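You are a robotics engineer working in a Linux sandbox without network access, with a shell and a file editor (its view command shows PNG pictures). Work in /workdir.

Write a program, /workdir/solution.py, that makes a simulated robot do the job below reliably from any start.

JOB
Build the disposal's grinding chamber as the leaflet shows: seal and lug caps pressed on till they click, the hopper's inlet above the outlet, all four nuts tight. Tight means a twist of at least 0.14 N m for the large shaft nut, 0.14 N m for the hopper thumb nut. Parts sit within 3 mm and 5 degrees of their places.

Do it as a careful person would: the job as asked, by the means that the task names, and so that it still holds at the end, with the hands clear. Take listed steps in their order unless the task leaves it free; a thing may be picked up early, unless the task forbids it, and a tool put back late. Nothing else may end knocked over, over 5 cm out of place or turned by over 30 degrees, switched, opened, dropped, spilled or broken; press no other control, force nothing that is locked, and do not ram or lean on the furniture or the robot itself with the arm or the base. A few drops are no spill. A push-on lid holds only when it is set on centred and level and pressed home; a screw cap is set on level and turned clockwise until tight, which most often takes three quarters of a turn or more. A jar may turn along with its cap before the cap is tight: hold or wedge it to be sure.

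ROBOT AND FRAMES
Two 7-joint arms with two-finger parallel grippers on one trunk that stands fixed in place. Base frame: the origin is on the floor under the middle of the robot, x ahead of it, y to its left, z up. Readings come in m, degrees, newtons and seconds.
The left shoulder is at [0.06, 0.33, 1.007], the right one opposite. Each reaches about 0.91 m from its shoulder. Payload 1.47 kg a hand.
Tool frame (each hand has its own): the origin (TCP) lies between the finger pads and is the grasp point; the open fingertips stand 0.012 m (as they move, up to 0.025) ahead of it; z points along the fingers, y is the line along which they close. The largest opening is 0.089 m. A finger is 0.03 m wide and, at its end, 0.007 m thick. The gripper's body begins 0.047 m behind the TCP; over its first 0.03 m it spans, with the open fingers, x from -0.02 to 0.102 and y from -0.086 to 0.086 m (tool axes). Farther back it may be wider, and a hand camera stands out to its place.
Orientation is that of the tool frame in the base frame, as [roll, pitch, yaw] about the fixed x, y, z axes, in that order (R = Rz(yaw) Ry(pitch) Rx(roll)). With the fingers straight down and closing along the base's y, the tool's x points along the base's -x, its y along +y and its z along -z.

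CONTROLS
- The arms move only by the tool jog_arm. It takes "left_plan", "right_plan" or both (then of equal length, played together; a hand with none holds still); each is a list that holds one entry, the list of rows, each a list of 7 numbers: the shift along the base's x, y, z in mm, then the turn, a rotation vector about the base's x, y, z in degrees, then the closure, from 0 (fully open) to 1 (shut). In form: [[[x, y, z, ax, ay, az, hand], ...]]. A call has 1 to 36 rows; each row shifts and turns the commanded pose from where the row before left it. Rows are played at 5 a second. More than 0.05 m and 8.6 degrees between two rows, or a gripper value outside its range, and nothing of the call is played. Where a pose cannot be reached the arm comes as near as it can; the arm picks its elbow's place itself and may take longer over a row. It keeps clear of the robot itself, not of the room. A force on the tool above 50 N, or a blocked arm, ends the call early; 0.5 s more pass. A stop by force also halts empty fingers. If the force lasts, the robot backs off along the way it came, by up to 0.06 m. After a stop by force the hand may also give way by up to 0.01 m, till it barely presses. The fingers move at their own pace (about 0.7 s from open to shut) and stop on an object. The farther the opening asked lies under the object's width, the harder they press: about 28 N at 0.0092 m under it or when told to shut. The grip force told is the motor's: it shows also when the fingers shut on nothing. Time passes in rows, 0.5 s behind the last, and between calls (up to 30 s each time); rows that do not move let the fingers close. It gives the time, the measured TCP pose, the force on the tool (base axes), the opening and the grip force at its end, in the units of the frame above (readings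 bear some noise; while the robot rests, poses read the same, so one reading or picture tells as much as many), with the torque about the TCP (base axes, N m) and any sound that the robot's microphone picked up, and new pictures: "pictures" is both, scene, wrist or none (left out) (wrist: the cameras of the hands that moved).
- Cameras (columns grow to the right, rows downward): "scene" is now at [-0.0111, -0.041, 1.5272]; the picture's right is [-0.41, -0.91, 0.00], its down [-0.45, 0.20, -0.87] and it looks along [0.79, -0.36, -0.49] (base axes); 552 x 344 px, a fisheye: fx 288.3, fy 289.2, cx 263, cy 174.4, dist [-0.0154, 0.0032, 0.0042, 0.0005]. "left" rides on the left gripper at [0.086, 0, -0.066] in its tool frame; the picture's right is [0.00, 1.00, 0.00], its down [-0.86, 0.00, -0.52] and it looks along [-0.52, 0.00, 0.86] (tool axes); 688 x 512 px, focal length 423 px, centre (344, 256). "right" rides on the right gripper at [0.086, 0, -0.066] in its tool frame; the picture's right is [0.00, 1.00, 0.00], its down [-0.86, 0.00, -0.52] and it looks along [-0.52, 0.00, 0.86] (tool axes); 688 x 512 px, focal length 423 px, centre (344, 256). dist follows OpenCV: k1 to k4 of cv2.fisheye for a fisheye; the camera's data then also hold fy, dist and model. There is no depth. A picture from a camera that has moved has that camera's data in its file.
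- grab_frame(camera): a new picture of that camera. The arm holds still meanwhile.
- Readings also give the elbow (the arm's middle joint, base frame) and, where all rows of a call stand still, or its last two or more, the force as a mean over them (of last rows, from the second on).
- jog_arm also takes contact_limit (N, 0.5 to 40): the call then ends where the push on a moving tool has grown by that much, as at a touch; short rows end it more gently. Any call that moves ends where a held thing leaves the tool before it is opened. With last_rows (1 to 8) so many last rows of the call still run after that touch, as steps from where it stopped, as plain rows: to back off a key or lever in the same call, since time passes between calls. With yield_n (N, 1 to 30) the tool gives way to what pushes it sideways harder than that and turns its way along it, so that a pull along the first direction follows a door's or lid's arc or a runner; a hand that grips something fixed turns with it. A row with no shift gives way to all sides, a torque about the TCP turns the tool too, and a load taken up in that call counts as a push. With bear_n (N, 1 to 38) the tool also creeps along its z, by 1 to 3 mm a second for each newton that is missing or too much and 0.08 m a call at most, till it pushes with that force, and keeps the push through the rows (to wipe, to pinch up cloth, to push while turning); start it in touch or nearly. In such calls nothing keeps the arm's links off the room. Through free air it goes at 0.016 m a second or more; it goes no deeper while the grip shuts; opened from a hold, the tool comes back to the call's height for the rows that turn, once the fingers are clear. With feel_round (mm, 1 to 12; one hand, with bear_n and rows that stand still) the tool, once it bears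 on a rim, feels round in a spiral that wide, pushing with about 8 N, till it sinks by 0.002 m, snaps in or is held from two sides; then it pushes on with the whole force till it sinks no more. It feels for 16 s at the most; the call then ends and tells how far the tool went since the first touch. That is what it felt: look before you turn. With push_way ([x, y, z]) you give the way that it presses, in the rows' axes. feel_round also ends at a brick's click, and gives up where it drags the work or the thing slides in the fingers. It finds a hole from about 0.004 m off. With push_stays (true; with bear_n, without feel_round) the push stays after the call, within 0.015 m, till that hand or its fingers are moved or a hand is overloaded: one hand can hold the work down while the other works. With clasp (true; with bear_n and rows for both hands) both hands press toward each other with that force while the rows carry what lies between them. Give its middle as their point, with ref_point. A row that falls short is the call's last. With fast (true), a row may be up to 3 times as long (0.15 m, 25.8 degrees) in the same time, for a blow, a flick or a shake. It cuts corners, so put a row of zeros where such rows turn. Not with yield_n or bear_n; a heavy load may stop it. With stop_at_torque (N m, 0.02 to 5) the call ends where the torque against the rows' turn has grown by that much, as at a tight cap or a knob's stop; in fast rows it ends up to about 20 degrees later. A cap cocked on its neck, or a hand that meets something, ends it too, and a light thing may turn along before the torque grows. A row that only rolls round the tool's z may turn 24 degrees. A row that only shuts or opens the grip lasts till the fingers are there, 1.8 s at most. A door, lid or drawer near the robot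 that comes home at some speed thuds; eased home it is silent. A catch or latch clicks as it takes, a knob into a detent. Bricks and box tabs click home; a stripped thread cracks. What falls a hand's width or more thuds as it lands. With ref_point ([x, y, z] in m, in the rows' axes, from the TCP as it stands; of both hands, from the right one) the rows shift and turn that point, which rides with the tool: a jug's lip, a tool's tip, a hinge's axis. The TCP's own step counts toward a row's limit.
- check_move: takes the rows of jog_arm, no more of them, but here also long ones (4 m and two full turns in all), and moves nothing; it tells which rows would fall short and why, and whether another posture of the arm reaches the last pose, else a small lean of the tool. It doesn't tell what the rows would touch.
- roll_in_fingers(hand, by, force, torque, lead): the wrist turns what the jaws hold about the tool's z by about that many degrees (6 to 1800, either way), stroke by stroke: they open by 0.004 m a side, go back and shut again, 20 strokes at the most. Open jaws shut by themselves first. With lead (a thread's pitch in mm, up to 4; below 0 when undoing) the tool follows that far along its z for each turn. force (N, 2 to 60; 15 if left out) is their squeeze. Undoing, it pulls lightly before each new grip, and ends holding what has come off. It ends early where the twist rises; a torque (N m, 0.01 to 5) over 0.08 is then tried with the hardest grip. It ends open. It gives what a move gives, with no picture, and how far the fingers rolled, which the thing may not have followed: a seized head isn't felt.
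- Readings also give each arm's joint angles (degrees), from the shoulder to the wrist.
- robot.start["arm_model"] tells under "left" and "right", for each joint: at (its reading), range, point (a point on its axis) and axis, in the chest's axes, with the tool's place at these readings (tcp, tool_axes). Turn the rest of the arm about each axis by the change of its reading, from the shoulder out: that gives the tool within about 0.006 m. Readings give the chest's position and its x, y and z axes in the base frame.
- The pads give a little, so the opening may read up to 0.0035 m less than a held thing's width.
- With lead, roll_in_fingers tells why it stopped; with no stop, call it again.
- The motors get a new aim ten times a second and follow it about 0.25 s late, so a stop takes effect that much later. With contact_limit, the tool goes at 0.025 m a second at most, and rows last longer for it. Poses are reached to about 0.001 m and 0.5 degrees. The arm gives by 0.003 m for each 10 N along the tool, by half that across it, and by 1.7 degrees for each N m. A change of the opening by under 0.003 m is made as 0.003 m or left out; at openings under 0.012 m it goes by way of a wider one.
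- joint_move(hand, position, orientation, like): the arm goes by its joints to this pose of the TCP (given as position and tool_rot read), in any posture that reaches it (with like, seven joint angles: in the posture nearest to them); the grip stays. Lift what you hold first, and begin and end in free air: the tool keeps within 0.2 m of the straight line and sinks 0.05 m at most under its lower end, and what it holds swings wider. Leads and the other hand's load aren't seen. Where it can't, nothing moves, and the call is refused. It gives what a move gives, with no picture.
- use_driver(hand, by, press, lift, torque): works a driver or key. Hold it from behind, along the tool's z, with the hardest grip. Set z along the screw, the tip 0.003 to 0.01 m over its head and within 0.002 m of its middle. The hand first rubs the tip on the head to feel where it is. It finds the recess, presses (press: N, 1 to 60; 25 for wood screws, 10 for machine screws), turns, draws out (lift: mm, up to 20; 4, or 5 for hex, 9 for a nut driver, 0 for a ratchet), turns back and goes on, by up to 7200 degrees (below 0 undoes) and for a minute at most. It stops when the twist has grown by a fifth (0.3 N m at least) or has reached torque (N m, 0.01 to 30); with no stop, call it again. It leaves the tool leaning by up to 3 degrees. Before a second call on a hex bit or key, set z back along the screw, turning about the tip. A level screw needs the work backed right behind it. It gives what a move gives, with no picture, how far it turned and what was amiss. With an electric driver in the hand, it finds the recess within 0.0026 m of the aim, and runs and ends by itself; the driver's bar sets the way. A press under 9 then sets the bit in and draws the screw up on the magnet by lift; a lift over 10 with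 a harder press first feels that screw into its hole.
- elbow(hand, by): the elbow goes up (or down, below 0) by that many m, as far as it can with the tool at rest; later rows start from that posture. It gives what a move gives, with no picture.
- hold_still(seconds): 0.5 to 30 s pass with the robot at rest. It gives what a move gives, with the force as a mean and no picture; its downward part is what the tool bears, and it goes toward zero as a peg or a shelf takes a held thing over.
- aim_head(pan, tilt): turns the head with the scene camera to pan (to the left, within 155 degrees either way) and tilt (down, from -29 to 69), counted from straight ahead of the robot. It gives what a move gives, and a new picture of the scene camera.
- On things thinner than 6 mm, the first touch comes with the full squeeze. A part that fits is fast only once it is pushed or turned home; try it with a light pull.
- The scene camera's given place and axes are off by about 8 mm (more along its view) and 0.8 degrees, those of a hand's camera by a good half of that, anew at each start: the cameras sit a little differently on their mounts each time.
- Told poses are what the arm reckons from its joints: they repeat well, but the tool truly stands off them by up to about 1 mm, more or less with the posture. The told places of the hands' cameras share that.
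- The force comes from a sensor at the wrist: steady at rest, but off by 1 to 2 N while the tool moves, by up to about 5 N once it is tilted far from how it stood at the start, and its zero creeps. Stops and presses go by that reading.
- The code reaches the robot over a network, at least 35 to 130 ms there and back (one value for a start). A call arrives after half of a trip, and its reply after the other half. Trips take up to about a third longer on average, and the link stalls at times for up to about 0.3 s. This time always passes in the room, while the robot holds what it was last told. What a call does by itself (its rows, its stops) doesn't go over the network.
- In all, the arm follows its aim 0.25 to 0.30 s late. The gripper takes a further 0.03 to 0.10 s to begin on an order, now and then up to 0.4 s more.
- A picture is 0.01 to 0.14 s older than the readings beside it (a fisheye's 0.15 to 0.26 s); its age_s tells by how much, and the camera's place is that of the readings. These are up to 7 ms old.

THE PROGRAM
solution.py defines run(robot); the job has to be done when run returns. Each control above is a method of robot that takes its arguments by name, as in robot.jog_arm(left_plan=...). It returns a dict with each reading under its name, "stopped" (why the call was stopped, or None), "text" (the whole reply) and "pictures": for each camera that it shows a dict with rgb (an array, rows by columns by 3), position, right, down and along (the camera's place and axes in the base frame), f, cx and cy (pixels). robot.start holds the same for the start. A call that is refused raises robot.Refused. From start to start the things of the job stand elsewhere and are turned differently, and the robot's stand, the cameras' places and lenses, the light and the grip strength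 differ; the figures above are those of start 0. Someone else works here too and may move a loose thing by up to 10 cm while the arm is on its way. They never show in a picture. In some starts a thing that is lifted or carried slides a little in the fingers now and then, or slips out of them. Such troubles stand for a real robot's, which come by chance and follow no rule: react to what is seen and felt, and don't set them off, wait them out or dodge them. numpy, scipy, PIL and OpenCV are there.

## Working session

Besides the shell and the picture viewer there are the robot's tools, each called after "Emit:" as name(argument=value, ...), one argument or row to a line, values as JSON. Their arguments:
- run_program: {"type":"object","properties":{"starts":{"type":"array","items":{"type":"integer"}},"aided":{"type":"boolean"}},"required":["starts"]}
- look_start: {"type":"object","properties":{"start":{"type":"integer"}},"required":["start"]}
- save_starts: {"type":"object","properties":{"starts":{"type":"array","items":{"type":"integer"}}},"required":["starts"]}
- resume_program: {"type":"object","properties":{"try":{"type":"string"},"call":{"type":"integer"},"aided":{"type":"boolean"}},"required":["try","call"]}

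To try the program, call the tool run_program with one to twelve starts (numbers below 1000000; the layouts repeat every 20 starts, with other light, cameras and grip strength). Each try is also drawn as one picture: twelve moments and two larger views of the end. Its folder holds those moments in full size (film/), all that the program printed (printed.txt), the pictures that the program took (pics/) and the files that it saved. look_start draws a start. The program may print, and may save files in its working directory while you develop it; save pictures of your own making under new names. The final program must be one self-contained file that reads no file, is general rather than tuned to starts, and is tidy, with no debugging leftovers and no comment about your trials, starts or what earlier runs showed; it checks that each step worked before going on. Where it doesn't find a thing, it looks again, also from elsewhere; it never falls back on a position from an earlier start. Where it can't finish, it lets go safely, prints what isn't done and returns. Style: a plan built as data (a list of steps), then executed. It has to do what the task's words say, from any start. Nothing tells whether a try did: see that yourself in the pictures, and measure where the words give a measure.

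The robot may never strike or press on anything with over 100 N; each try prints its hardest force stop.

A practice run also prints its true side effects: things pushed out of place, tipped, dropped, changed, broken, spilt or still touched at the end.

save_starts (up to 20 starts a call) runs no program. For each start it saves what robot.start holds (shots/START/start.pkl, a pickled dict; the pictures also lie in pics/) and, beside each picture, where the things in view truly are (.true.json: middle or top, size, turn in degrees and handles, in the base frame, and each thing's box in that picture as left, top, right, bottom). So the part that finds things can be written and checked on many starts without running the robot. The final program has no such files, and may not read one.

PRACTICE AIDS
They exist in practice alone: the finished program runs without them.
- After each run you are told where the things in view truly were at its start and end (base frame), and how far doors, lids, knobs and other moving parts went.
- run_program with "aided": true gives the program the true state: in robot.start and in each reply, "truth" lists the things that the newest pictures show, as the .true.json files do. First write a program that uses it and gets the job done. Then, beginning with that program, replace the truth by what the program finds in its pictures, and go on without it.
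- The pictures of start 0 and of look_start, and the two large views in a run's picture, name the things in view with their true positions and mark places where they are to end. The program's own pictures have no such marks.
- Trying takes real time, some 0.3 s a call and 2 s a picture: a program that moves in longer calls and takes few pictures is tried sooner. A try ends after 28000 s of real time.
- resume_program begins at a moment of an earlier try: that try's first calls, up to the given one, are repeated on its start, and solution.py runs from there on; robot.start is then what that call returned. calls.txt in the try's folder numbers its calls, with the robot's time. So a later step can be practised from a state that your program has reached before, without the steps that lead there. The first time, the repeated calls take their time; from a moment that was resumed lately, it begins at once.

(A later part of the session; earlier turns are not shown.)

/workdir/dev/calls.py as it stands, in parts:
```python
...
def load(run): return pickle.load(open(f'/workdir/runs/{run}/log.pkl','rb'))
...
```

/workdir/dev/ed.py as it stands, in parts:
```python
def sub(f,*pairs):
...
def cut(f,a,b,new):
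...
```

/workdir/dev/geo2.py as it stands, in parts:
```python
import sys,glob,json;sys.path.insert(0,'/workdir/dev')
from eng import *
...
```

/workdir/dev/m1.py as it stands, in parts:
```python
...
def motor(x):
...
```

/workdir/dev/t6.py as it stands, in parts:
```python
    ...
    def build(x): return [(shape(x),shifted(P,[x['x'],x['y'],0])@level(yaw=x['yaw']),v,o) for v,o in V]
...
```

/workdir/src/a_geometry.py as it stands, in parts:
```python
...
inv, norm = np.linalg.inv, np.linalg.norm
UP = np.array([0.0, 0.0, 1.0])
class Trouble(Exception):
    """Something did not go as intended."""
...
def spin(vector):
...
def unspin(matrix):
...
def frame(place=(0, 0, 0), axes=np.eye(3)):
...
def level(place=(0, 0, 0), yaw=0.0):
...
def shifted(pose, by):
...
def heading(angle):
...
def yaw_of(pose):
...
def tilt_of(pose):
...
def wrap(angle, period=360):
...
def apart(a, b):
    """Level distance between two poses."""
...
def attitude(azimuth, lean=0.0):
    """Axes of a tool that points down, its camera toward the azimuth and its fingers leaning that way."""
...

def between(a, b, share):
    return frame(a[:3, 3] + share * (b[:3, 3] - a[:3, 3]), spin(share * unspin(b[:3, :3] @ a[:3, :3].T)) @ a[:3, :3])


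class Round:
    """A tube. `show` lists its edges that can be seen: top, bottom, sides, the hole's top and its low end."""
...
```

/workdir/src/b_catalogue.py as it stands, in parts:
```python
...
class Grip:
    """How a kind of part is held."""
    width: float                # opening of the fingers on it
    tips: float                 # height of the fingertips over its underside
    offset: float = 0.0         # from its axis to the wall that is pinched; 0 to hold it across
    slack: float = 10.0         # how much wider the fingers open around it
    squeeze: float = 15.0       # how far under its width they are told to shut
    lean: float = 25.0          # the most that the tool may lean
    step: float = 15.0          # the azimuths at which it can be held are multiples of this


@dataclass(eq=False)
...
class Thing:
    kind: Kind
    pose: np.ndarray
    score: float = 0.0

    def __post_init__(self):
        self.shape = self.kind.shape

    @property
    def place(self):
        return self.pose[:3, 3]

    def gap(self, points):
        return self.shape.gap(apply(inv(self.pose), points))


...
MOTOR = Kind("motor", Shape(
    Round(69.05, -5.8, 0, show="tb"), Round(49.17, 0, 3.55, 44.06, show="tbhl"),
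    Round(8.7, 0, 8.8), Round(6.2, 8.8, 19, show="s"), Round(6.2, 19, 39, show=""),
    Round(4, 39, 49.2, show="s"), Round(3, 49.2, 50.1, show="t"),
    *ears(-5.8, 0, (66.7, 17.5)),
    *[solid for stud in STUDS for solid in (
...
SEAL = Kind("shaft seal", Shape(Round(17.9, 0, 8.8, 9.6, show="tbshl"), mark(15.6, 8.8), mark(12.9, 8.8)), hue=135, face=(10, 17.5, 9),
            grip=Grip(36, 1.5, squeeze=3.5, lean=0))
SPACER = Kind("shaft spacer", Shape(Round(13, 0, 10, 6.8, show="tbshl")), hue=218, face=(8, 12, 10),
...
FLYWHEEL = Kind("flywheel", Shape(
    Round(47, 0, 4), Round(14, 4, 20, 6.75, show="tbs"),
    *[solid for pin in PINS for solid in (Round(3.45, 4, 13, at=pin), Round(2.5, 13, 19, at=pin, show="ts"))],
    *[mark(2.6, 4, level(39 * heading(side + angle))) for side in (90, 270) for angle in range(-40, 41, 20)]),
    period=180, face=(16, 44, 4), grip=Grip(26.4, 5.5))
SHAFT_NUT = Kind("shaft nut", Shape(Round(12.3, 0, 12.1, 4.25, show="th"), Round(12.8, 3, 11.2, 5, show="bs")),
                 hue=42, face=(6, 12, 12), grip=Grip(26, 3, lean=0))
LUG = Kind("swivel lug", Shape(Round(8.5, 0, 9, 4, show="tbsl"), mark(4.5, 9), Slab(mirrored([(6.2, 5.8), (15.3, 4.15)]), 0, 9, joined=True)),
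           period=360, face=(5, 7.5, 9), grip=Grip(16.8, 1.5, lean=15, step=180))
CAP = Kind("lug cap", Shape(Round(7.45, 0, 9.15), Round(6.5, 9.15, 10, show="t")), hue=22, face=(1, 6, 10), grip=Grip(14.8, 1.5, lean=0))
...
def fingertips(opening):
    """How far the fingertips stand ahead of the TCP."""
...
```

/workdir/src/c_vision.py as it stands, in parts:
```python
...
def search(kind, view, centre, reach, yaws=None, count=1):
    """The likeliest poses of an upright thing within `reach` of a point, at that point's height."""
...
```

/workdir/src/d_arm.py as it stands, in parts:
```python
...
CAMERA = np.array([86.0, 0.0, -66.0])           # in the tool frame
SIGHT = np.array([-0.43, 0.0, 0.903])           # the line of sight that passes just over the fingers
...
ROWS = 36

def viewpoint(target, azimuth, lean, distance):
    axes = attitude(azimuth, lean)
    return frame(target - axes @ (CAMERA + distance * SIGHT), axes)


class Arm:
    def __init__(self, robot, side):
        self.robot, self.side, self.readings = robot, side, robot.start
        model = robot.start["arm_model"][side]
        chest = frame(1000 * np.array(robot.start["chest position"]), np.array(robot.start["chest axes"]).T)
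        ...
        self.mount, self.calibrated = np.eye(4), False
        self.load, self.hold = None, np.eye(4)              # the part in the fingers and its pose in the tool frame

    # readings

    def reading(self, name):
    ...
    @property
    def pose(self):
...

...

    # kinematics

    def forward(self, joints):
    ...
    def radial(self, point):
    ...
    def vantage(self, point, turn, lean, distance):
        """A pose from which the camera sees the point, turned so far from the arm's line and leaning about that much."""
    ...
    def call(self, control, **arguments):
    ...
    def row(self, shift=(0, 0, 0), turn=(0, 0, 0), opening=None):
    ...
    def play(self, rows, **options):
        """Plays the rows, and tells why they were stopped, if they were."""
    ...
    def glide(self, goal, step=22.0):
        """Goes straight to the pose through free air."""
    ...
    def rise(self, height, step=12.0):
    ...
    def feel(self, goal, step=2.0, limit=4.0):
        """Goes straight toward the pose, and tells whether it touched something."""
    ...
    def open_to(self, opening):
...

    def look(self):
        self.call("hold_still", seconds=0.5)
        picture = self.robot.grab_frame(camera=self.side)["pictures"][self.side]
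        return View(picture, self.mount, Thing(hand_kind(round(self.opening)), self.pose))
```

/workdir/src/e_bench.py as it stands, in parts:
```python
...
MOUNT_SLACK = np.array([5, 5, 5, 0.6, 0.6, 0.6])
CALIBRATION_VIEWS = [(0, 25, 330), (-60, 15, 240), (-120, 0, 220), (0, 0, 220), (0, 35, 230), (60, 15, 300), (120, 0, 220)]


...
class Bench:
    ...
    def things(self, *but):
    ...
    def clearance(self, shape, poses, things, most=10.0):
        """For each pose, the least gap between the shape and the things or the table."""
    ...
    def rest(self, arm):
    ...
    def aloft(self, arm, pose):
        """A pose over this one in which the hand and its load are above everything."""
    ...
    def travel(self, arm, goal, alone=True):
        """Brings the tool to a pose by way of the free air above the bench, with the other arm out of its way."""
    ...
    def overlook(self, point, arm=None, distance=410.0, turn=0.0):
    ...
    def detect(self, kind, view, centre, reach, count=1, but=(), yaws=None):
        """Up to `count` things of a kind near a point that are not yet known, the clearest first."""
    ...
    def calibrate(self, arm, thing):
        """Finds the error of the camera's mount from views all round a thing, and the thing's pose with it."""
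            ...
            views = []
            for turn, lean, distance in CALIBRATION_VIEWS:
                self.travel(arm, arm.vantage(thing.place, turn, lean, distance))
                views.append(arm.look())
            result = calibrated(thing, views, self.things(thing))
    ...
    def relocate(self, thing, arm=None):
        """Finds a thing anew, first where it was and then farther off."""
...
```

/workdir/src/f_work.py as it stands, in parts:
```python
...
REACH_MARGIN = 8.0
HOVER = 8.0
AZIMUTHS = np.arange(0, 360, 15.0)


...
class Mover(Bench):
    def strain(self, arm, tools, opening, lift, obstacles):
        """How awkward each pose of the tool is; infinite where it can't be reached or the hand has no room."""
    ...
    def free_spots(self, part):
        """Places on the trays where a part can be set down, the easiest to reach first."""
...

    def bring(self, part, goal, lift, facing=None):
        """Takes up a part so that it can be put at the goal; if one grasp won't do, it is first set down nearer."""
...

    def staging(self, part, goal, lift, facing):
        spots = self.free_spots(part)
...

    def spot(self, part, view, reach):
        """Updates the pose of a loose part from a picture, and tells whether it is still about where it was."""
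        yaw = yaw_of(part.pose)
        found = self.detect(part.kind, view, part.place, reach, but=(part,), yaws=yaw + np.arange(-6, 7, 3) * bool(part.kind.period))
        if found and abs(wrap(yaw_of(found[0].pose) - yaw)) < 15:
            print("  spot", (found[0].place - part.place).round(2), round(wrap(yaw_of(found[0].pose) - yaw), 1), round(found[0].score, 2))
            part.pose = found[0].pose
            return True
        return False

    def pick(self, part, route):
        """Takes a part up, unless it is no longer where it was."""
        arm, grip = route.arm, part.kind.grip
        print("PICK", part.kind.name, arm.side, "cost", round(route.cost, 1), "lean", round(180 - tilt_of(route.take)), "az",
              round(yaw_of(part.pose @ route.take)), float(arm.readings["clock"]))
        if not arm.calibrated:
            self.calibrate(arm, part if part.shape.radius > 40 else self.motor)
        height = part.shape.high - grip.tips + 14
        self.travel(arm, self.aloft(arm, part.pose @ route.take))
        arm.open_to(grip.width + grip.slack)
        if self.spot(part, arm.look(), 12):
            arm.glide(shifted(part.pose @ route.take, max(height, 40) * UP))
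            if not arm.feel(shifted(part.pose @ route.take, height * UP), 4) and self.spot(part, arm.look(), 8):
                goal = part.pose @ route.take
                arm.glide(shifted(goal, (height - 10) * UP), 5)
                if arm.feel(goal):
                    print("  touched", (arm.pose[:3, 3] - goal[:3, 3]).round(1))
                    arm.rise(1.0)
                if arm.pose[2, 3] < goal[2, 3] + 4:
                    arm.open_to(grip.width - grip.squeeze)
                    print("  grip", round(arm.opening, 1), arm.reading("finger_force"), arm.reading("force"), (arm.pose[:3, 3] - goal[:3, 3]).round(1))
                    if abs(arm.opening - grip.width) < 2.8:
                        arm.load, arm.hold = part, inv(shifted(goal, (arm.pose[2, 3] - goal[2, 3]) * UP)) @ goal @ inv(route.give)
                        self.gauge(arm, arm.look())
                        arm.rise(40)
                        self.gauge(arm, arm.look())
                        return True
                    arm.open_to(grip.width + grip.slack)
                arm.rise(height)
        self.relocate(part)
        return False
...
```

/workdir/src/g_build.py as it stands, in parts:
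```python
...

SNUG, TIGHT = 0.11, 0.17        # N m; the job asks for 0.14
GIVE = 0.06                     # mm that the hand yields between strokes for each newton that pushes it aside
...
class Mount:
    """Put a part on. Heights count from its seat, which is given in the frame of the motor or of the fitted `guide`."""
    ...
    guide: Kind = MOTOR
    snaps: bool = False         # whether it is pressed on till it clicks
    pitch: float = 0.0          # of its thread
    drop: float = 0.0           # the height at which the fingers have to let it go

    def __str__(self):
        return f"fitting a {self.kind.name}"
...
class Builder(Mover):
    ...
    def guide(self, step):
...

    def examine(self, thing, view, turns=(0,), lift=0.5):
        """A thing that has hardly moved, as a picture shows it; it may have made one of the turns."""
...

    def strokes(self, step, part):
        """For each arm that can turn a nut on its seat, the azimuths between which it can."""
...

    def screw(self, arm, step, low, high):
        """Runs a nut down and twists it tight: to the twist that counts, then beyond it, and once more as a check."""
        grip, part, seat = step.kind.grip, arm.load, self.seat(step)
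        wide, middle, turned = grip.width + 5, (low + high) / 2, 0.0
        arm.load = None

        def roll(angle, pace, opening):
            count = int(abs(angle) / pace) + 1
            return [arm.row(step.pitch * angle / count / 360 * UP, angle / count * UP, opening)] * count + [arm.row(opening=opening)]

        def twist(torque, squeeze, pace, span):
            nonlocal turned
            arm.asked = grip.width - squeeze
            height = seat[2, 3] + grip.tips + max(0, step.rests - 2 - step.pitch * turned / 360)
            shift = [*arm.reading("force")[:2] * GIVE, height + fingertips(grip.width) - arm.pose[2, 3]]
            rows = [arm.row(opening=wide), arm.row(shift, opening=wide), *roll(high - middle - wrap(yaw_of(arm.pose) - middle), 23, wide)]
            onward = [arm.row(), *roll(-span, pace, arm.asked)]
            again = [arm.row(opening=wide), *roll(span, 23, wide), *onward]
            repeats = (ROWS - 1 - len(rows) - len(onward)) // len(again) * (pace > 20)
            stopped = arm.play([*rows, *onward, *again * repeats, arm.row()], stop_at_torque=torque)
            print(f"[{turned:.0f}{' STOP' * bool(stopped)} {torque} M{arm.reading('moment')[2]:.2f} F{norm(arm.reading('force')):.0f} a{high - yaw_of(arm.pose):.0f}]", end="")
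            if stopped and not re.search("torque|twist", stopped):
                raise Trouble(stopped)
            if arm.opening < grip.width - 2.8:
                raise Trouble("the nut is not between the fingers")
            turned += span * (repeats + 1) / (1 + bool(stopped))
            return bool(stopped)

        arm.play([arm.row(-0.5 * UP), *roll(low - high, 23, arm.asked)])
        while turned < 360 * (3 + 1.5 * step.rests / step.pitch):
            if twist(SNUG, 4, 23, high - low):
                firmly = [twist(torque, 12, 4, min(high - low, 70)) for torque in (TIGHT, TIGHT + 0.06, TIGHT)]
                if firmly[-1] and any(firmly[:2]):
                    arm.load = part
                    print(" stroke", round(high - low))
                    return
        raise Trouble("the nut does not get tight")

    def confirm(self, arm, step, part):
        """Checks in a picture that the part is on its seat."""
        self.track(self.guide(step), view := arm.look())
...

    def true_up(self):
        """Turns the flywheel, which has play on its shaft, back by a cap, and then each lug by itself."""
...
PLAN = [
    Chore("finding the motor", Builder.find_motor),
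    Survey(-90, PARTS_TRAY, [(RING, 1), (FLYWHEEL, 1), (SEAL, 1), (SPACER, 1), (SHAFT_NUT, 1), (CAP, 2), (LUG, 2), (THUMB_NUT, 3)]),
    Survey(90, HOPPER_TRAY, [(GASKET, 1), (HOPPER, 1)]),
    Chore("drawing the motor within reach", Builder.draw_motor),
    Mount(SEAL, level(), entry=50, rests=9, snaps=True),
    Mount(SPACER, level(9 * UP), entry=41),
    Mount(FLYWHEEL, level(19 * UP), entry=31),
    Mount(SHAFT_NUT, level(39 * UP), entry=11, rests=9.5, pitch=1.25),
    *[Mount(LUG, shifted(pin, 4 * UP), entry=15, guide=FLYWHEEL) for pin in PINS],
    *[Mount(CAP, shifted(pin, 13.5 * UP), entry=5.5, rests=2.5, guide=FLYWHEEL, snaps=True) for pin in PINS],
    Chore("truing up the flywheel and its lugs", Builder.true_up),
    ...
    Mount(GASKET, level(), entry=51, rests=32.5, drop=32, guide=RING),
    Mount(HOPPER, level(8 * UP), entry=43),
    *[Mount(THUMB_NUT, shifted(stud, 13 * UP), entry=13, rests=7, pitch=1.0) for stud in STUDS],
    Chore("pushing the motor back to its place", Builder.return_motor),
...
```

View /tmp/m.png

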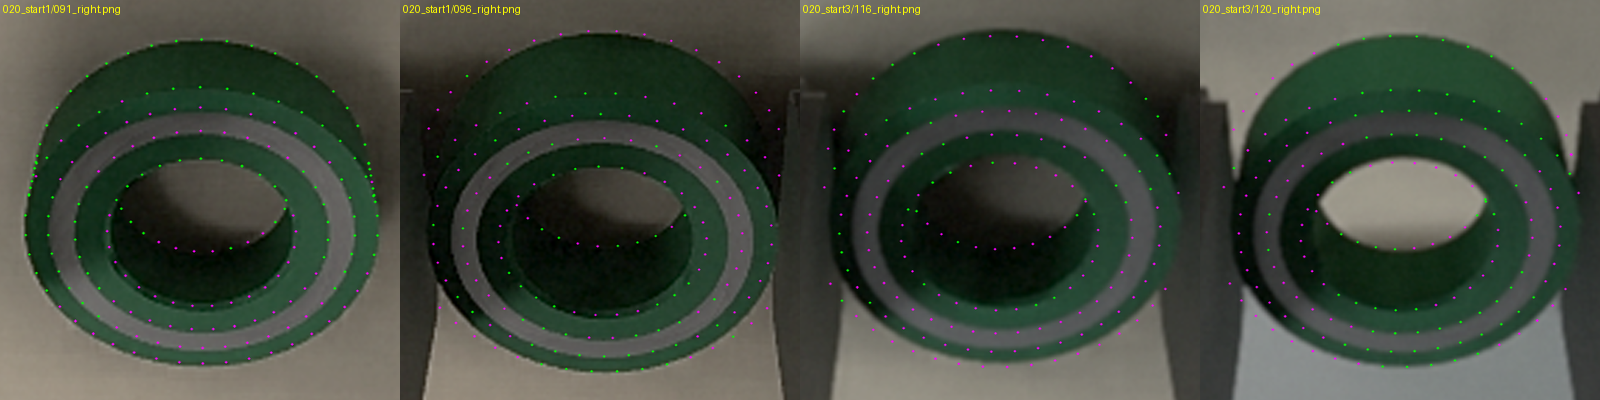

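```bash
cd /workdir; cp -r src /tmp/src_020; cat > /tmp/e.py <<'E'
import sys; sys.path.insert(0,'/workdir/dev')
from ed import *
sub('a_geometry.py','''def between(a, b, share):
    return frame(a[:3, 3] + share * (b[:3, 3] - a[:3, 3]), spin(share * unspin(b[:3, :3] @ a[:3, :3].T)) @ a[:3, :3])


''','')
sub('b_catalogue.py','''    step: float = 15.0          # the azimuths at which it can be held are multiples of this
''','''    step: float = 15.0          # the azimuths at which it can be held are multiples of this
    soft: bool = False          # whether it squashes in the fingers
''','Grip(36, 1.5, squeeze=3.5, lean=0)','Grip(36, 1.5, squeeze=4, lean=0, soft=True)')
sub('d_arm.py','''    # kinematics
''','''    @property
    def grips(self):
        """Whether the fingers press on something."""
        return self.reading("finger_force") > 1.5 and self.opening > 2.5

    # kinematics
''','''    def look(self):
        self.call("hold_still", seconds=0.5)
''','''    def settle(self):
        self.call("hold_still", seconds=0.5)

    def look(self):
        self.settle()
''','''def viewpoint(target, azimuth, lean, distance):
    axes = attitude(azimuth, lean)
    return frame(target - axes @ (CAMERA + distance * SIGHT), axes)''','''def viewpoint(target, azimuth, lean, distance):
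    axes = attitude(azimuth, lean)
    return frame(target - axes @ (CAMERA + distance * SIGHT), axes)''')
sub('e_bench.py','''CALIBRATION_VIEWS = [(0, 25, 330), (-60, 15, 240), (-120, 0, 220), (0, 0, 220), (0, 35, 230), (60, 15, 300), (120, 0, 220)]
''','''CALIBRATION_VIEWS = [           # turn from the arm's line, lean, distance, and how far aside the camera aims
    (0, 25, 330, 0), (-60, 15, 240, 60), (-120, 0, 220, 0), (0, 0, 220, -70), (0, 35, 230, 70), (60, 15, 300, -80), (120, 0, 220, 0)]
''','''            for turn, lean, distance in CALIBRATION_VIEWS:
                self.travel(arm, arm.vantage(thing.place, turn, lean, distance))
''','''            for turn, lean, distance, aside in CALIBRATION_VIEWS:
                aim = thing.place + aside * heading(arm.radial(thing.place) + turn + 90)
                self.travel(arm, arm.vantage(aim, turn, lean, distance))
''')
cut('f_work.py','    def bring(','    def staging(','''    def prepare(self, part, goal, lift, facing):
        """A route for a part to the goal. If no one grasp will do, the part is first set down nearer."""
        if not (route := self.route(part, goal, lift, part.kind.grip.lean, facing)).arm:
            stage, first = self.staging(part, goal, lift, facing)
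            self.pick(part, first)
            self.set_down(first.arm, stage)
            if not (route := self.route(part, goal, lift, part.kind.grip.lean, facing)).arm:
                raise Trouble(f"the {part.kind.name} is out of reach")
        if not route.arm.calibrated:
            self.calibrate(route.arm, self.motor)
        return route

''')
cut('f_work.py','    def spot(',None,'''    def spot(self, part, view, reach):
        """Updates the pose of a loose part that should be about where it was."""
        yaw = yaw_of(part.pose)
        found = self.detect(part.kind, view, part.place, reach, but=(part,), yaws=yaw + np.arange(-6, 7, 3) * bool(part.kind.period))
        if not found or abs(wrap(yaw_of(found[0].pose) - yaw)) > 15:
            raise Trouble(f"the {part.kind.name} is no longer where it was")
        print("  spot", (found[0].place - part.place).round(2), round(wrap(yaw_of(found[0].pose) - yaw), 1), round(found[0].score, 2))
        part.pose = found[0].pose

    def pick(self, part, route):
        arm, grip = route.arm, part.kind.grip
        print("PICK", part.kind.name, arm.side, "cost", round(route.cost, 1), "lean", round(180 - tilt_of(route.take)), "az",
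              round(yaw_of(part.pose @ route.take)), float(arm.readings["clock"]))
        height = part.shape.high - grip.tips + 14
        self.travel(arm, self.aloft(arm, part.pose @ route.take))
        arm.open_to(grip.width + grip.slack)
        self.spot(part, arm.look(), 12)
        arm.glide(shifted(part.pose @ route.take, max(height, 40) * UP))
        arm.feel(shifted(part.pose @ route.take, height * UP), 4)
        self.spot(part, arm.look(), 8)
        goal = part.pose @ route.take
        if not arm.feel(shifted(goal, (height - 10) * UP), 4) and arm.feel(goal):
            print("  touched", (arm.pose[:3, 3] - goal[:3, 3]).round(1))
            arm.rise(1.0)
        if arm.pose[2, 3] > goal[2, 3] + 4:
            raise Trouble(f"the fingers don't get round the {part.kind.name}")
        for more in (0, 3):
            arm.open_to(grip.width - grip.squeeze - more)
            arm.settle()
            if arm.grips:
                break
        print("  grip", round(arm.opening, 1), arm.reading("finger_force"), arm.reading("force"), (arm.pose[:3, 3] - goal[:3, 3]).round(1))
        if not (arm.grips and -2.8 - 4 * grip.soft < arm.opening - grip.width < 2.8):
            arm.open_to(grip.width + grip.slack)
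            raise Trouble(f"the {part.kind.name} is not between the fingers")
        arm.load, arm.hold = part, inv(shifted(goal, (arm.pose[2, 3] - goal[2, 3]) * UP)) @ goal @ inv(route.give)
        part.score, arm.slid = 0.0, np.zeros(3)
        self.gauge(arm, arm.look())
        arm.slid[:] = 0
        arm.rise(40)
        self.gauge(arm, arm.look())

    def gauge(self, arm, view):
        """Measures how the part sits in the fingers, and checks that it has not slid in them."""
        part, axes = arm.load, spin(yaw_of(arm.pose) * UP)
        if not arm.grips:
            raise Trouble(f"the {part.kind.name} has slipped out of the fingers")
        squashed = arm.pose @ np.diag([1, arm.opening / part.kind.grip.width if part.kind.grip.soft else 1, 1, 1])
        slack = [2, 0.5, 0, 0.3, 0.3, 2 * bool(part.kind.period)]
        seen = fit(part.kind, squashed @ arm.hold, [view], slack, self.things(part), (5, 4, 3, 2, 1.5, 1, 1), axes)
        hold = inv(squashed) @ seen.pose
        hold = frame(hold[:3, 3], spin(unspin(hold[:3, :3])))
        arm.slid += hold[:3, 3] - arm.hold[:3, 3]
        print("  firm", arm.slid.round(2), unspin(hold[:3, :3] @ arm.hold[:3, :3].T).round(1), round(seen.score, 2))
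        if seen.score < max(0.35, 0.7 * part.score) or (part.score and norm(arm.slid) > SLIDE):
            raise Trouble(f"the {part.kind.name} has slid in the fingers")
        part.pose, part.score, arm.hold = arm.pose @ hold, part.score or seen.score, hold

    def let_go(self, arm, height=30.0):
        grip = arm.load.kind.grip
        arm.load = None
        arm.open_to(grip.width + grip.slack - 2)
        arm.rise(height, 6)

    def set_down(self, arm, pose):
        part, goal = arm.load, pose @ inv(arm.hold)
        self.travel(arm, shifted(goal, 40 * UP))
        arm.glide(shifted(goal, 20 * UP), 6)
        arm.feel(shifted(goal, -3 * UP))
        self.let_go(arm)
        part.pose = pose

    def put_aside(self, arm):
        """Sets the held part down on a free spot that the hand can reach as it holds it."""
        part = arm.load
        poses = [level(spot, yaw_of(part.pose) + turn) for spot in self.free_spots(part) for turn in range(0, 360, 30)]
        poses = [pose for pose in poses if self.clearance(part.shape, shifted(pose, 2 * UP), self.things(part))[0] > 1]
        costs = self.strain(arm, [pose @ inv(arm.hold) for pose in poses], arm.opening + 10, 40, self.things(part)) if poses else []
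        if not np.isfinite(costs).any():
            raise Trouble(f"there is no room to put the {part.kind.name} down")
        self.set_down(arm, poses[(costs + [0.05 * apart(pose, part.pose) for pose in poses]).argmin()])

    def free_hand(self, arm):
        """Draws the hand straight up from what it was at, and puts down what it still holds."""
        arm.settle()
        if not (arm.load and arm.grips):
            arm.load = None
            arm.open_to(arm.opening + 8)
        if arm.feel(self.aloft(arm, arm.pose), 4, 9) and arm.load:
            self.let_go(arm)
        if arm.load:
            self.put_aside(arm)
''')
sub('f_work.py','HOVER = 8.0\nAZIMUTHS = np.arange(0, 360, 15.0)\n','HOVER = 8.0\nSLIDE = 1.3                     # a part that seems to have moved this far in the fingers is put down and taken anew\n')
sub('d_arm.py',"        self.load, self.hold = None, np.eye(4)              # the part in the fingers and its pose in the tool frame\n","        self.load, self.hold = None, np.eye(4)              # the part in the fingers and its pose in the tool frame\n        self.slid = np.zeros(3)                             # how far it has moved there since it was taken\n")

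cut('g_build.py','SNUG, TIGHT','GIVE =','''SNUG, ENOUGH, TIGHT = 0.11, 0.16, 0.2     # N m; the job asks for 0.14
ATTEMPTS = 8
''')
sub('g_build.py','    snaps: bool = False         # whether it is pressed on till it clicks\n','    snaps: float = 0.0          # the force with which it is pressed on till it clicks\n',
'rests=9, snaps=True','rests=9, snaps=30','guide=FLYWHEEL, snaps=True','guide=FLYWHEEL, snaps=16',
'Mount(SHAFT_NUT, level(39 * UP), entry=11, rests=9.5, pitch=1.25)','Mount(SHAFT_NUT, level(40 * UP), entry=10, rests=8.5, pitch=1.25)',
'    drop: float = 0.0           # the height at which the fingers have to let it go\n','    drop: float = 0.0           # the height at which the fingers have to let it go\n    blind: bool = False         # whether it hides its seat, which is then looked at beforehand\n',
'entry=43)','entry=43, blind=True)','entry=13, rests=7, pitch=1.0)','entry=13, rests=7, pitch=1.0, blind=True)')
cut('g_build.py','    def examine(','    def strokes(','''    def examine(self, thing, view, turns=(0,)):
        """A thing that has hardly moved, as a picture shows it; it may have made one of the turns."""
        slack, others = [1, 1, 0.5, 0, 0, 2 * bool(thing.kind.period)], self.things(thing)
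        starts = [thing.pose @ level(yaw=turn) for turn in turns] + search(thing.kind, view, thing.place, 6, [yaw_of(thing.pose)])
        return max((fit(thing.kind, pose, [view], slack, others, (4, 3, 2, 1.5, 1, 1)) for pose in starts), key=lambda seen: seen.score)

    def track(self, guide, view):
        """Updates the pose of the motor or a fitted part from a picture, and tells whether it is still about where it was."""
        seen = self.examine(guide, view, (-7, -3.5, 0, 3.5, 7) if guide.kind is FLYWHEEL else (0,))
        print("  track", guide.kind.name, (seen.place - guide.place).round(2), round(wrap(yaw_of(seen.pose) - yaw_of(guide.pose)), 2), round(seen.score, 2))
        if seen.score < 0.4:
            return False
        riders = {MOTOR: self.fitted, FLYWHEEL: [t for t in self.fitted if t.kind in (LUG, CAP)]}.get(guide.kind, [])
        for rider in riders:
            rider.pose = seen.pose @ inv(guide.pose) @ rider.pose
        guide.pose = seen.pose
        return True

    def sight(self, step, view):
        if not self.track(self.guide(step), view):
            raise Trouble(f"the {step.guide.name} is no longer where it was")

    def mount(self, step):
        part = min((t for t in self.loose if t.kind is step.kind), key=lambda t: apart(t.pose, self.motor.pose))
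        for _ in range(ATTEMPTS):
            try:
                self.put_on(step, part)
                self.loose.remove(part)
                return self.fitted.append(part)
            except Trouble as trouble:
                print(f"While {step}: {trouble}.")
            self.recover(part)
        raise Trouble("it went wrong too often")

    def recover(self, part):
        """Frees the hand after a mishap, and finds the motor and the part anew."""
        for _ in range(3):
            try:
                self.free_hand(self.active)
                break
            except Trouble as trouble:
                print(f"While freeing the hand: {trouble}.")
        self.relocate(self.motor, self.arms[1])
        self.relocate(part)

    def put_on(self, step, part):
        strokes = self.strokes(step, part) if step.pitch else {}
        goal, lift = shifted(self.seat(step), step.drop * UP), step.entry + HOVER - step.drop
        route = self.prepare(part, goal, lift, {arm: stroke[1] for arm, stroke in strokes.items()})
        arm = route.arm
        if step.blind:
            self.travel(arm, shifted(goal @ route.give, (lift + 20) * UP))
            self.sight(step, arm.look())
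        self.pick(part, route)
        self.insert(arm, step)
        if step.pitch:
            self.screw(arm, step, *strokes[arm])
        if step.snaps:
            self.press(arm, step)
        self.let_go(arm)
        self.confirm(arm, step, part)

    def insert(self, arm, step):
        part, arm.clicked = arm.load, False
        self.travel(arm, shifted(self.seat(step), (step.entry + HOVER) * UP) @ inv(arm.hold))
        for _ in range(2):
            self.gauge(arm, view := arm.look())
            if not step.blind:
                self.sight(step, view)
            seat = self.seat(step)

            def height():
                return part.place[2] - seat[2, 3]

            def lower(limit):
                arm.feel(shifted(arm.pose, (step.drop - 3 - height()) * UP), 1.8, limit)

            arm.glide(shifted(seat @ inv(arm.hold), (step.entry + 3) * UP), 4)
            arm.feel(shifted(seat @ inv(arm.hold), (step.drop - 3) * UP), 1.8)
            print("  down", (part.place - seat[:3, 3]).round(2), arm.reading("force"))
            if height() > step.rests + 1:
                lower(6)
                print("  again", (part.place - seat[:3, 3]).round(2), arm.reading("force"))
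            if height() > step.rests + 2 and arm.grips:
                arm.play([arm.row()] * 3, bear_n=8, feel_round=3, push_way=[0, 0, -1])
                print("  felt", (part.place - seat[:3, 3]).round(2), arm.reading("force"))
                lower(4)
            if height() <= step.rests + 2 and arm.grips:
                return
            arm.feel(shifted(arm.pose, (step.entry + HOVER - height()) * UP), 3, 9)
        raise Trouble("it does not go on")

    def press(self, arm, step):
        """Presses the held part on till it clicks. A soft one is let go and pressed on its top."""
        part, grip = arm.load, step.kind.grip
        if grip.soft:
            self.let_go(arm, part.shape.high + 4)
            arm.open_to(grip.width - 15)
        for more in (0, 5, 10):
            arm.feel(shifted(arm.pose, -25 * UP), 1.5, step.snaps + more)
            print("  press", more, arm.clicked, round(arm.pose[2, 3] - self.seat(step)[2, 3] - fingertips(arm.opening), 1), arm.reading("force"))
            if arm.clicked:
                if grip.soft:
                    arm.rise(4)
                arm.load = part
                return
        raise Trouble("it does not click")

''')
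cut('g_build.py','    def screw(','    def true_up(','''    def screw(self, arm, step, low, high):
        """Runs a nut down in quick strokes, then tightens it in small steps, reading the twist at rest."""
        grip, part, seat = step.kind.grip, arm.load, self.seat(step)
        wide, middle, span, turned = grip.width + 5, (low + high) / 2, high - low, 0.0
        arm.load = None

        def roll(angle, opening):
            count = int(abs(angle) / 23) + 1
            return [arm.row(step.pitch * angle / count / 360 * UP, angle / count * UP, opening)] * count + [arm.row(opening=opening)]

        def wind_back():
            height = seat[2, 3] + grip.tips + max(0, step.rests - 1 - step.pitch * turned / 360)
            shift = [*arm.reading("force")[:2] * GIVE, height + fingertips(grip.width) - arm.pose[2, 3]]
            return [arm.row(opening=wide), arm.row(shift, opening=wide), *roll(high - middle - wrap(yaw_of(arm.pose) - middle), wide)]

        def run_down():
            nonlocal turned
            arm.asked = grip.width - 4
            rows, onward = wind_back(), [arm.row(), *roll(-span, arm.asked)]
            again = [arm.row(opening=wide), *roll(span, wide), *onward]
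            repeats = (ROWS - 1 - len(rows) - len(onward)) // len(again)
            stopped = arm.play([*rows, *onward, *again * repeats, arm.row()], stop_at_torque=SNUG)
            print(f"[{turned:.0f}{' STOP' * bool(stopped)} M{arm.reading('moment')[2]:.2f} F{norm(arm.reading('force')):.0f} w{arm.opening:.0f}]", end="")
            if stopped and "torque" not in stopped:
                raise Trouble(stopped)
            if not stopped and not arm.grips:
                raise Trouble("the nut is not between the fingers")
            turned += span * (repeats + 1) / (1 + bool(stopped))
            return bool(stopped)

        def tighten():
            arm.play(wind_back())
            zero, most = arm.reading("moment")[2], 0.0
            arm.open_to(grip.width - 12)
            print("{", end="")
            for _ in range(int(min(span, 60) / 3)):
                arm.play([arm.row(turn=-3 * UP)])
                print(round(100 * (arm.reading("moment")[2] - zero)), end=" ")
                if (most := max(most, arm.reading("moment")[2] - zero)) >= TIGHT:
                    break
            print("}", end="")
            return most

        arm.play([arm.row(-0.5 * UP), *roll(-span, arm.asked)])
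        while turned < 360 * (3 + 1.5 * step.rests / step.pitch):
            if run_down():
                twists = [tighten()]
                while SNUG / 2 < twists[-1] < TIGHT and len(twists) < 4:
                    twists.append(tighten())
                if max(twists) >= ENOUGH:
                    arm.load = part
                    print(" stroke", round(span))
                    return
        raise Trouble("the nut does not get tight")

    def confirm(self, arm, step, part):
        """Checks in a picture that the part is on its seat, and if that one leaves doubt, in others."""
        slack = [0.5, 0.5, 4, 0, 0, 3 * bool(part.kind.period)]
        for turn in (None, 0, 60, -60):
            view = arm.look() if turn is None else self.overlook(part.place, arm, 230, turn)[1]
            self.track(self.guide(step), view)
            seat = self.seat(step)
            seen = fit(part.kind, seat, [view], slack, self.things(part), (5, 4, 3, 2, 1.5, 1, 1))
            print("  CONFIRM", (seen.place - seat[:3, 3]).round(2), round(wrap(yaw_of(seen.pose) - yaw_of(seat)), 1), round(seen.score, 2))
            if seen.score > 0.5 and norm(seen.place - seat[:3, 3]) < 2.5:
                part.pose = frame((*seen.place[:2], seat[2, 3]), seen.pose[:3, :3])
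                return
        raise Trouble("it does not show on its seat")

''')
E
python3 /tmp/e.py
cat > dev/x_log.py <<'E'
import pickle as _pk, traceback as _tb
_LOG, _B = [], []
def _state(b): return dict(things=[(t.kind.name, t.pose.copy(), any(t is a.load for a in b.arms), t in b.fitted) for t in b.things()], mounts=[(a.mount.copy(), a.calibrated) for a in b.arms], home=b.home)
class _Logged:
    def __init__(s, r): s.r = r; s.start = r.start; s.Refused = r.Refused; s.n = 0; _LOG.append(dict(name='start', n=0, reply=s.slim(r.start)))
    def slim(s, o): return {**o, 'pictures': {k: {a: b for a, b in p.items() if a != 'rgb'} for k, p in (o.get('pictures') or {}).items()}}
    def __getattr__(s, name):
        def f(**k):
            s.n += 1
            e = dict(name=name, n=s.n, args=k); _LOG.append(e)
            o = getattr(s.r, name)(**k); e['reply'] = s.slim(o)
            if name == 'grab_frame' and _B:
                b = _B[0]; arm = b.arms[k['camera'] == 'right']
                e['state'] = dict(_state(b), mount=arm.mount.copy(), hold=arm.hold.copy(), tool=arm.pose, opening=arm.opening, where=[f.name for f in _tb.extract_stack()[-6:-2]])
            return o
        return f
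_RESUME = None
_init = Builder.__init__
def _i(s, r):
    _init(s, r); _B[:] = [s]
    if _RESUME:
        K = {k.name: k for k in globals().values() if isinstance(k, Kind)}
        for n, p, _, fitted in _RESUME['things']:
            t = Thing(K[n], np.array(p))
            if t.kind is MOTOR: s.motor = t
            else: (s.fitted if fitted else s.loose if t.kind.grip else s.trays).append(t)
        for a, (m, c) in zip(s.arms, _RESUME['mounts']): a.mount, a.calibrated = np.array(m), c
        s.home = None if _RESUME['home'] is None else np.array(_RESUME['home'])
Builder.__init__ = _i
class _Step:
    def __init__(s, k, step): s.k, s.step = k, step
    def __str__(s): return str(s.step)
    def do(s, b):
        if _RESUME and s.k < _RESUME['step']: return
        _LOG.append(dict(name='step', n=b.robot.n, step=s.k, saved=_state(b)))
        print(f'#{s.k}@{b.robot.n}', end=' ')
        s.step.do(b)
_run = run
def run(robot):
    PLAN[:] = [_Step(k, s) for k, s in enumerate(PLAN)]
    try: _run(_Logged(robot))
    finally: _pk.dump(_LOG, open('log.pkl', 'wb'))
import builtins as _bi
_out = open('out.txt', 'w')
def print(*a, **k):
    _bi.print(*a, **k, file=_out, flush=True)
    if str(a[0] if a else '').startswith(('Stopped', 'The ', 'While')): _bi.print(*a, **k)
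E
cat > dev/res.py <<'E'
"""res.py RUN STEP: builds solution.py to resume at that step; prints the call"""
import sys,pickle,os,numpy as np
run,k=sys.argv[1],int(sys.argv[2]);L=pickle.load(open(f'/workdir/runs/{run}/log.pkl','rb'))
if len(sys.argv)>3:
    e=[e for e in L if e['n']==int(sys.argv[3]) and 'state' in e][0];s=dict(e['state']);s['mounts']=[(np.eye(4),False),(s['mount'],True)];s['home']=s['things'][0][1][:3,3]
else: e=[e for e in L if e['name']=='step' and e['step']==k][0];s=e['saved']
d=dict(step=k,things=[(n,p.tolist(),l,f) for n,p,l,f in s['things']],mounts=[(m.tolist(),c) for m,c in s['mounts']],home=None if s['home'] is None else s['home'].tolist())
os.system('python3 /workdir/dev/build.py /workdir/dev/x_log.py')
open('/workdir/solution.py','a').write(f'_RESUME = {d!r}\n');print('call',e['n'],'(+ the earlier offset, if that try was resumed itself)')
E
cat > dev/o.sh <<'E'
# compact output of a run
grep -v "spot\|^Not done\|  grip" /workdir/runs/$1/out.txt | sed 's/\[ */[/g; s/  */ /g; s/ \]/]/g; s/stopped in row [0-9]* ([a-z]* hand)://; s/; the commanded.*//; s/CONFIRM/OK/; s/PICK //; s/ cost / c/' | awk '{printf "%s%s", (/^ /?";":"\n"), $0}' | cut -c1-${2:-700}; echo
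E
cd dev; python3 calls.py 020_start6 345 362 | cut -c1-200;  python3 - <<'E'
from calls import *
for e in load('020_start6'):
    if 'state' in e and e['n']>345: print(e['n'],e['state']['where'],[n for n,p,l,f in e['state']['things'] if f][-2:])
E
python3 -c "
from lib import *
for k,s in enumerate(PLAN): print(k,s,end='; ')"
```

```text
345 539 jog_a r 2 [ 0.3 -0.4 -5.1  0.1  0.2 -0.2]  -> [ 525.4 -414.9  942.1] az-9 w10.8 F [ 0.5 -0.3 -0.2] M-0.02 
346 542 jog_a r 14 [ -0.2  -0.2 -24.9   0.1   0.3   0.3] {'contact_limit': 4.0} -> [ 525.6 -414.9  922.2] az-8 w10.8 F [-0.2  0.5  0.2] M-0.01 stopped in row 14 (right hand): the force on the tool cha
347 544 jog_a r 4 [ 0.  0. -5.  0.  0.  0.] {'contact_limit': 6} -> [ 525.8 -414.9  922.2] az-8 w10.8 F [0.2 0.1 0.6] M-0.01 stopped in row 4 (right hand): the force on the tool changed by as much as 
348 545 jog_a r 1 [0. 0. 0. 0. 0. 0.]  -> [ 525.8 -414.9  922.1] az-8 w18.9 F [ 0.1 -0.1 -0.2] M-0.02 
349 547 jog_a r 6 [ 0.  0. 30.  0.  0.  0.]  -> [ 525.7 -415.1  951.7] az-8 w18.9 F [ 0.3  0.  -0.5] M-0.03 
352 549 jog_a r 2 [ 0.   0.  29.7  0.   0.   0. ]  -> [ 525.1 -415.1  981.4] az-8 w18.9 F [ 0.4 -0.2 -0.2] M-0.02 
353 552 joint r    -> [ 776.3 -362.5  983.2] az-36 w18.9 F [0.2 0.2 0.3] M-0.03 
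354 553 jog_a r 1 [0. 0. 0. 0. 0. 0.]  -> [ 776.6 -362.8  983.6] az-36 w88.8 F [0.3 0.6 0.3] M-0.03 
357 557 jog_a r 5 [ 19.3  -1.1 -95.5   0.   -0.1  -0.1]  -> [ 796.1 -363.5  888.2] az-37 w88.8 F [0.2 0.1 0.8] M-0.02 
358 558 jog_a r 3 [ -0.2  -0.4 -10.1  -0.1   0.4   0.4] {'contact_limit': 4.0} -> [ 795.1 -364.5  877.6] az-36 w88.8 F [0.3 0.3 0.2] M-0.03 
361 561 jog_a r 2 [ 0.7  0.6 -9.3  0.  -0.3 -0.2]  -> [ 796.5 -363.8  867.6] az-36 w88.8 F [0.3 0.4 0.4] M-0.03 
362 563 jog_a r 10 [ -0.6   0.2 -19.5  -0.   -0.4  -0.2] {'contact_limit': 4.0} -> [ 795.3 -363.4  848.1] az-37 w88.8 F [ 0.3  0.3 -0.1] M-0.02 
351 ['run', 'do', 'mount', 'confirm'] ['lug cap', 'grind ring']
356 ['do', 'mount', 'bring', 'pick'] ['grind ring', 'body gasket']
360 ['do', 'mount', 'bring', 'pick'] ['grind ring', 'body gasket']
365 ['do', 'mount', 'bring', 'pick'] ['grind ring', 'body gasket']
368 ['do', 'mount', 'bring', 'pick'] ['grind ring', 'body gasket']
373 ['run', 'do', 'mount', 'insert'] ['grind ring', 'body gasket']
0 finding the motor; 1 finding the parts tray; 2 finding the hopper tray; 3 drawing the motor within reach; 4 fitting a shaft seal; 5 fitting a shaft spacer; 6 fitting a flywheel; 7 fitting a shaft nut; 8 fitting a swivel lug; 9 fitting a swivel lug; 10 fitting a lug cap; 11 fitting a lug cap; 12 truing up the flywheel and its lugs; 13 fitting a grind ring; 14 fitting a body gasket; 15 fitting a hopper; 16 fitting a thumb nut; 17 fitting a thumb nut; 18 fitting a thumb nut; 19 pushing the motor back to its place; 20 clearing the hands; 
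```

```bash
cd /workdir; python3 dev/res.py 020_start6 15 356; cat >> solution.py <<'E'
ATTEMPTS = 2
Builder.sight = lambda s, step, view: s.track(s.guide(step), view)
E
```

```text
call 356 (+ the earlier offset, if that try was resumed itself)
```

Emit:
resume_program(
  try="020_start6",
  call=356,
  aided=true,
)

```text
start 6: the program ran to its end; ended at 1243 s after 219 calls; force stops 0; side effects: none; picture: runs/022_start6/film.png
truly, at the start (base frame, m): compact disposal motor middle [0.519, -0.472, 0.825], turned -54.0 degrees; shaft spacer middle [0.277, -0.572, 0.749], turned -134.0 degrees; flywheel middle [0.371, -0.79, 0.754], turned -134.0 degrees; swivel lug middle [0.355, -0.575, 0.748], turned -134.0 degrees; swivel lug middle [0.317, -0.615, 0.748], turned -134.0 degrees; grind ring middle [0.452, -0.699, 0.762], turned -134.0 degrees; body gasket middle [0.713, -0.236, 0.756], turned -127.0 degrees; hopper middle [0.804, -0.37, 0.796], turned -127.0 degrees; shaft seal middle [0.316, -0.532, 0.748], turned -134.0 degrees; large shaft nut middle [0.238, -0.613, 0.75], turned -134.0 degrees; lug cap middle [0.28, -0.653, 0.749], turned -134.0 degrees; lug cap middle [0.242, -0.693, 0.749], turned -134.0 degrees; hopper thumb nut middle [0.2, -0.653, 0.75], turned -134.0 degrees; hopper thumb nut middle [0.361, -0.653, 0.75], turned -134.0 degrees; hopper thumb nut middle [0.322, -0.693, 0.75], turned -134.0 degrees; flywheel tray middle [0.343, -0.674, 0.745], turned -134.0 degrees
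truly, at the end (base frame, m): compact disposal motor middle [0.519, -0.472, 0.825], turned -54.0 degrees; body gasket middle [0.518, -0.471, 0.865], turned -166.0 degrees; hopper middle [0.524, -0.468, 0.922], turned -54.0 degrees
The grinding chamber is built.
```

```bash
cd /workdir; sh dev/o.sh 022_start6 2500
```

```text
#15@0 track motor [-0.33 0.07 0.31] -0.03 0.85
hopper right c21.8 lean 10 az -36 559.0; firm [-0.34 -0.39 -0.06] [0. -0.1 -0.1] 0.88; firm [-0.04 0.4 -0.01] [-0. 0. -0.] 0.89; firm [-0.02 0.4 -0.] [0. -0.1 0.] 0.85; down [0.5 0.86 0.19] [0.1 0. -2.1]; track motor [0.02 0.11 0.12] -0.04 0.63; OK [-0.22 0.19 -0.27] 0.0 0.89
#16@32 track motor [0.3 -0.59 -0.06] 0.07 0.84
thumb nut right c6.8 lean 0 az -45 604.6; firm [-0.52 -0.51 0.] [0. 0. 0.] 0.9; firm [0.03 -0.14 0.] [0.1 0.1 -0.] 0.95; firm [0.12 0.68 0.] [0.1 -0.1 0.] 0.81; down [-0.03 0.38 5.96] [-0.2 -0.6 0.1]
[0 M0.01 F3 w22][144 M-0.03 F3 w22][288 M-0.03 F0 w22][432 M-0.03 F2 w22][576 M-0.03 F3 w22][720 M-0.01 F1 w22][864 M-0.03 F0 w22][1008 M-0.03 F1 w22][1152 M-0.04 F0 w22][1296 M-0.01 F3 w22][1440 M-0.03 F1 w22][1584 M-0.04 F0 w22][1728 M-0.01 F0 w22][1872 M-0.03 F1 w22][2016 STOP M-0.07 F1 w21]{18 24 } stroke 72; track motor [0.24 -0.02 0.06] 0.01 0.83; OK [0.31 0.4 0.55] -0.0 0.93
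#17@86 track motor [-0.28 1.07 0.09] -0.17 0.83
thumb nut right c7.9 lean 0 az -45 770.6; firm [-0.14 -0.4 -0.] [0. 0.1 0.] 0.82; firm [0.66 -0.12 0.] [0.1 0.1 0.] 0.84; firm [-0.67 0.63 0.] [0.1 -0.1 -0.] 0.82; down [-0.2 0.08 6.3] [0.7 -0.3 0.3]
[0 M-0.04 F1 w21][96 M-0.02 F1 w22][192 M-0.03 F1 w22][288 M-0.04 F1 w21][384 M-0.02 F1 w22][480 M-0.04 F1 w22][576 M-0.04 F1 w21][672 M-0.03 F1 w22][768 M-0.03 F1 w22][864 M-0.03 F1 w21][960 M-0.02 F1 w22][1056 M-0.01 F1 w22][1152 M-0.03 F1 w21][1248 M-0.03 F2 w22][1344 M-0.03 F1 w22][1440 M-0.02 F1 w21][1536 M0.00 F1 w22][1632 M-0.03 F1 w22][1728 M-0.03 F1 w21][1824 M-0.02 F1 w22][1920 M-0.02 F2 w22][2016 M-0.02 F2 w21][2112 STOP M-0.11 F0 w21]{14 16 15 15 12 2 11 5 }{27 } stroke 24; track motor [-0.2 0.08 -0.1] -0.01 0.8; OK [-0.28 0.25 0.47] 0.0 0.9
#18@157 track motor [-0.47 -0.75 -0.06] 0.15 0.85
thumb nut right c2.8 lean 0 az -60 1078.8; firm [-0.09 -0.52 -0.] [0. -0. -0.] 0.83; firm [0.03 0.01 0.] [0.1 -0.1 -0.] 0.84; firm [-0.24 -0.02 -0.] [0. -0.1 -0.] 0.9; down [0.08 0.22 5.78] [1.1 -0.7 0.]
[0 M-0.03 F1 w21][144 M0.01 F2 w21][288 M-0.02 F1 w21][432 M-0.03 F1 w21][576 M-0.03 F1 w21][720 M-0.03 F1 w21][864 M-0.02 F1 w21][1008 M-0.01 F1 w21][1152 M-0.03 F1 w21][1296 M-0.03 F2 w21][1440 M-0.02 F1 w21][1584 M-0.03 F1 w21][1728 M-0.03 F1 w21][1872 M-0.03 F1 w21][2016 STOP M-0.11 F2 w21]{4 12 12 16 18 17 26 } stroke 72; track motor [-0.1 -0.06 -0.02] -0.12 0.72; OK [0.33 -0.24 0.17] -0.0 0.92
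#19@216 RETURN [0.8 0.1 -0.] -53.5
#20@216 The grinding chamber is built.
```

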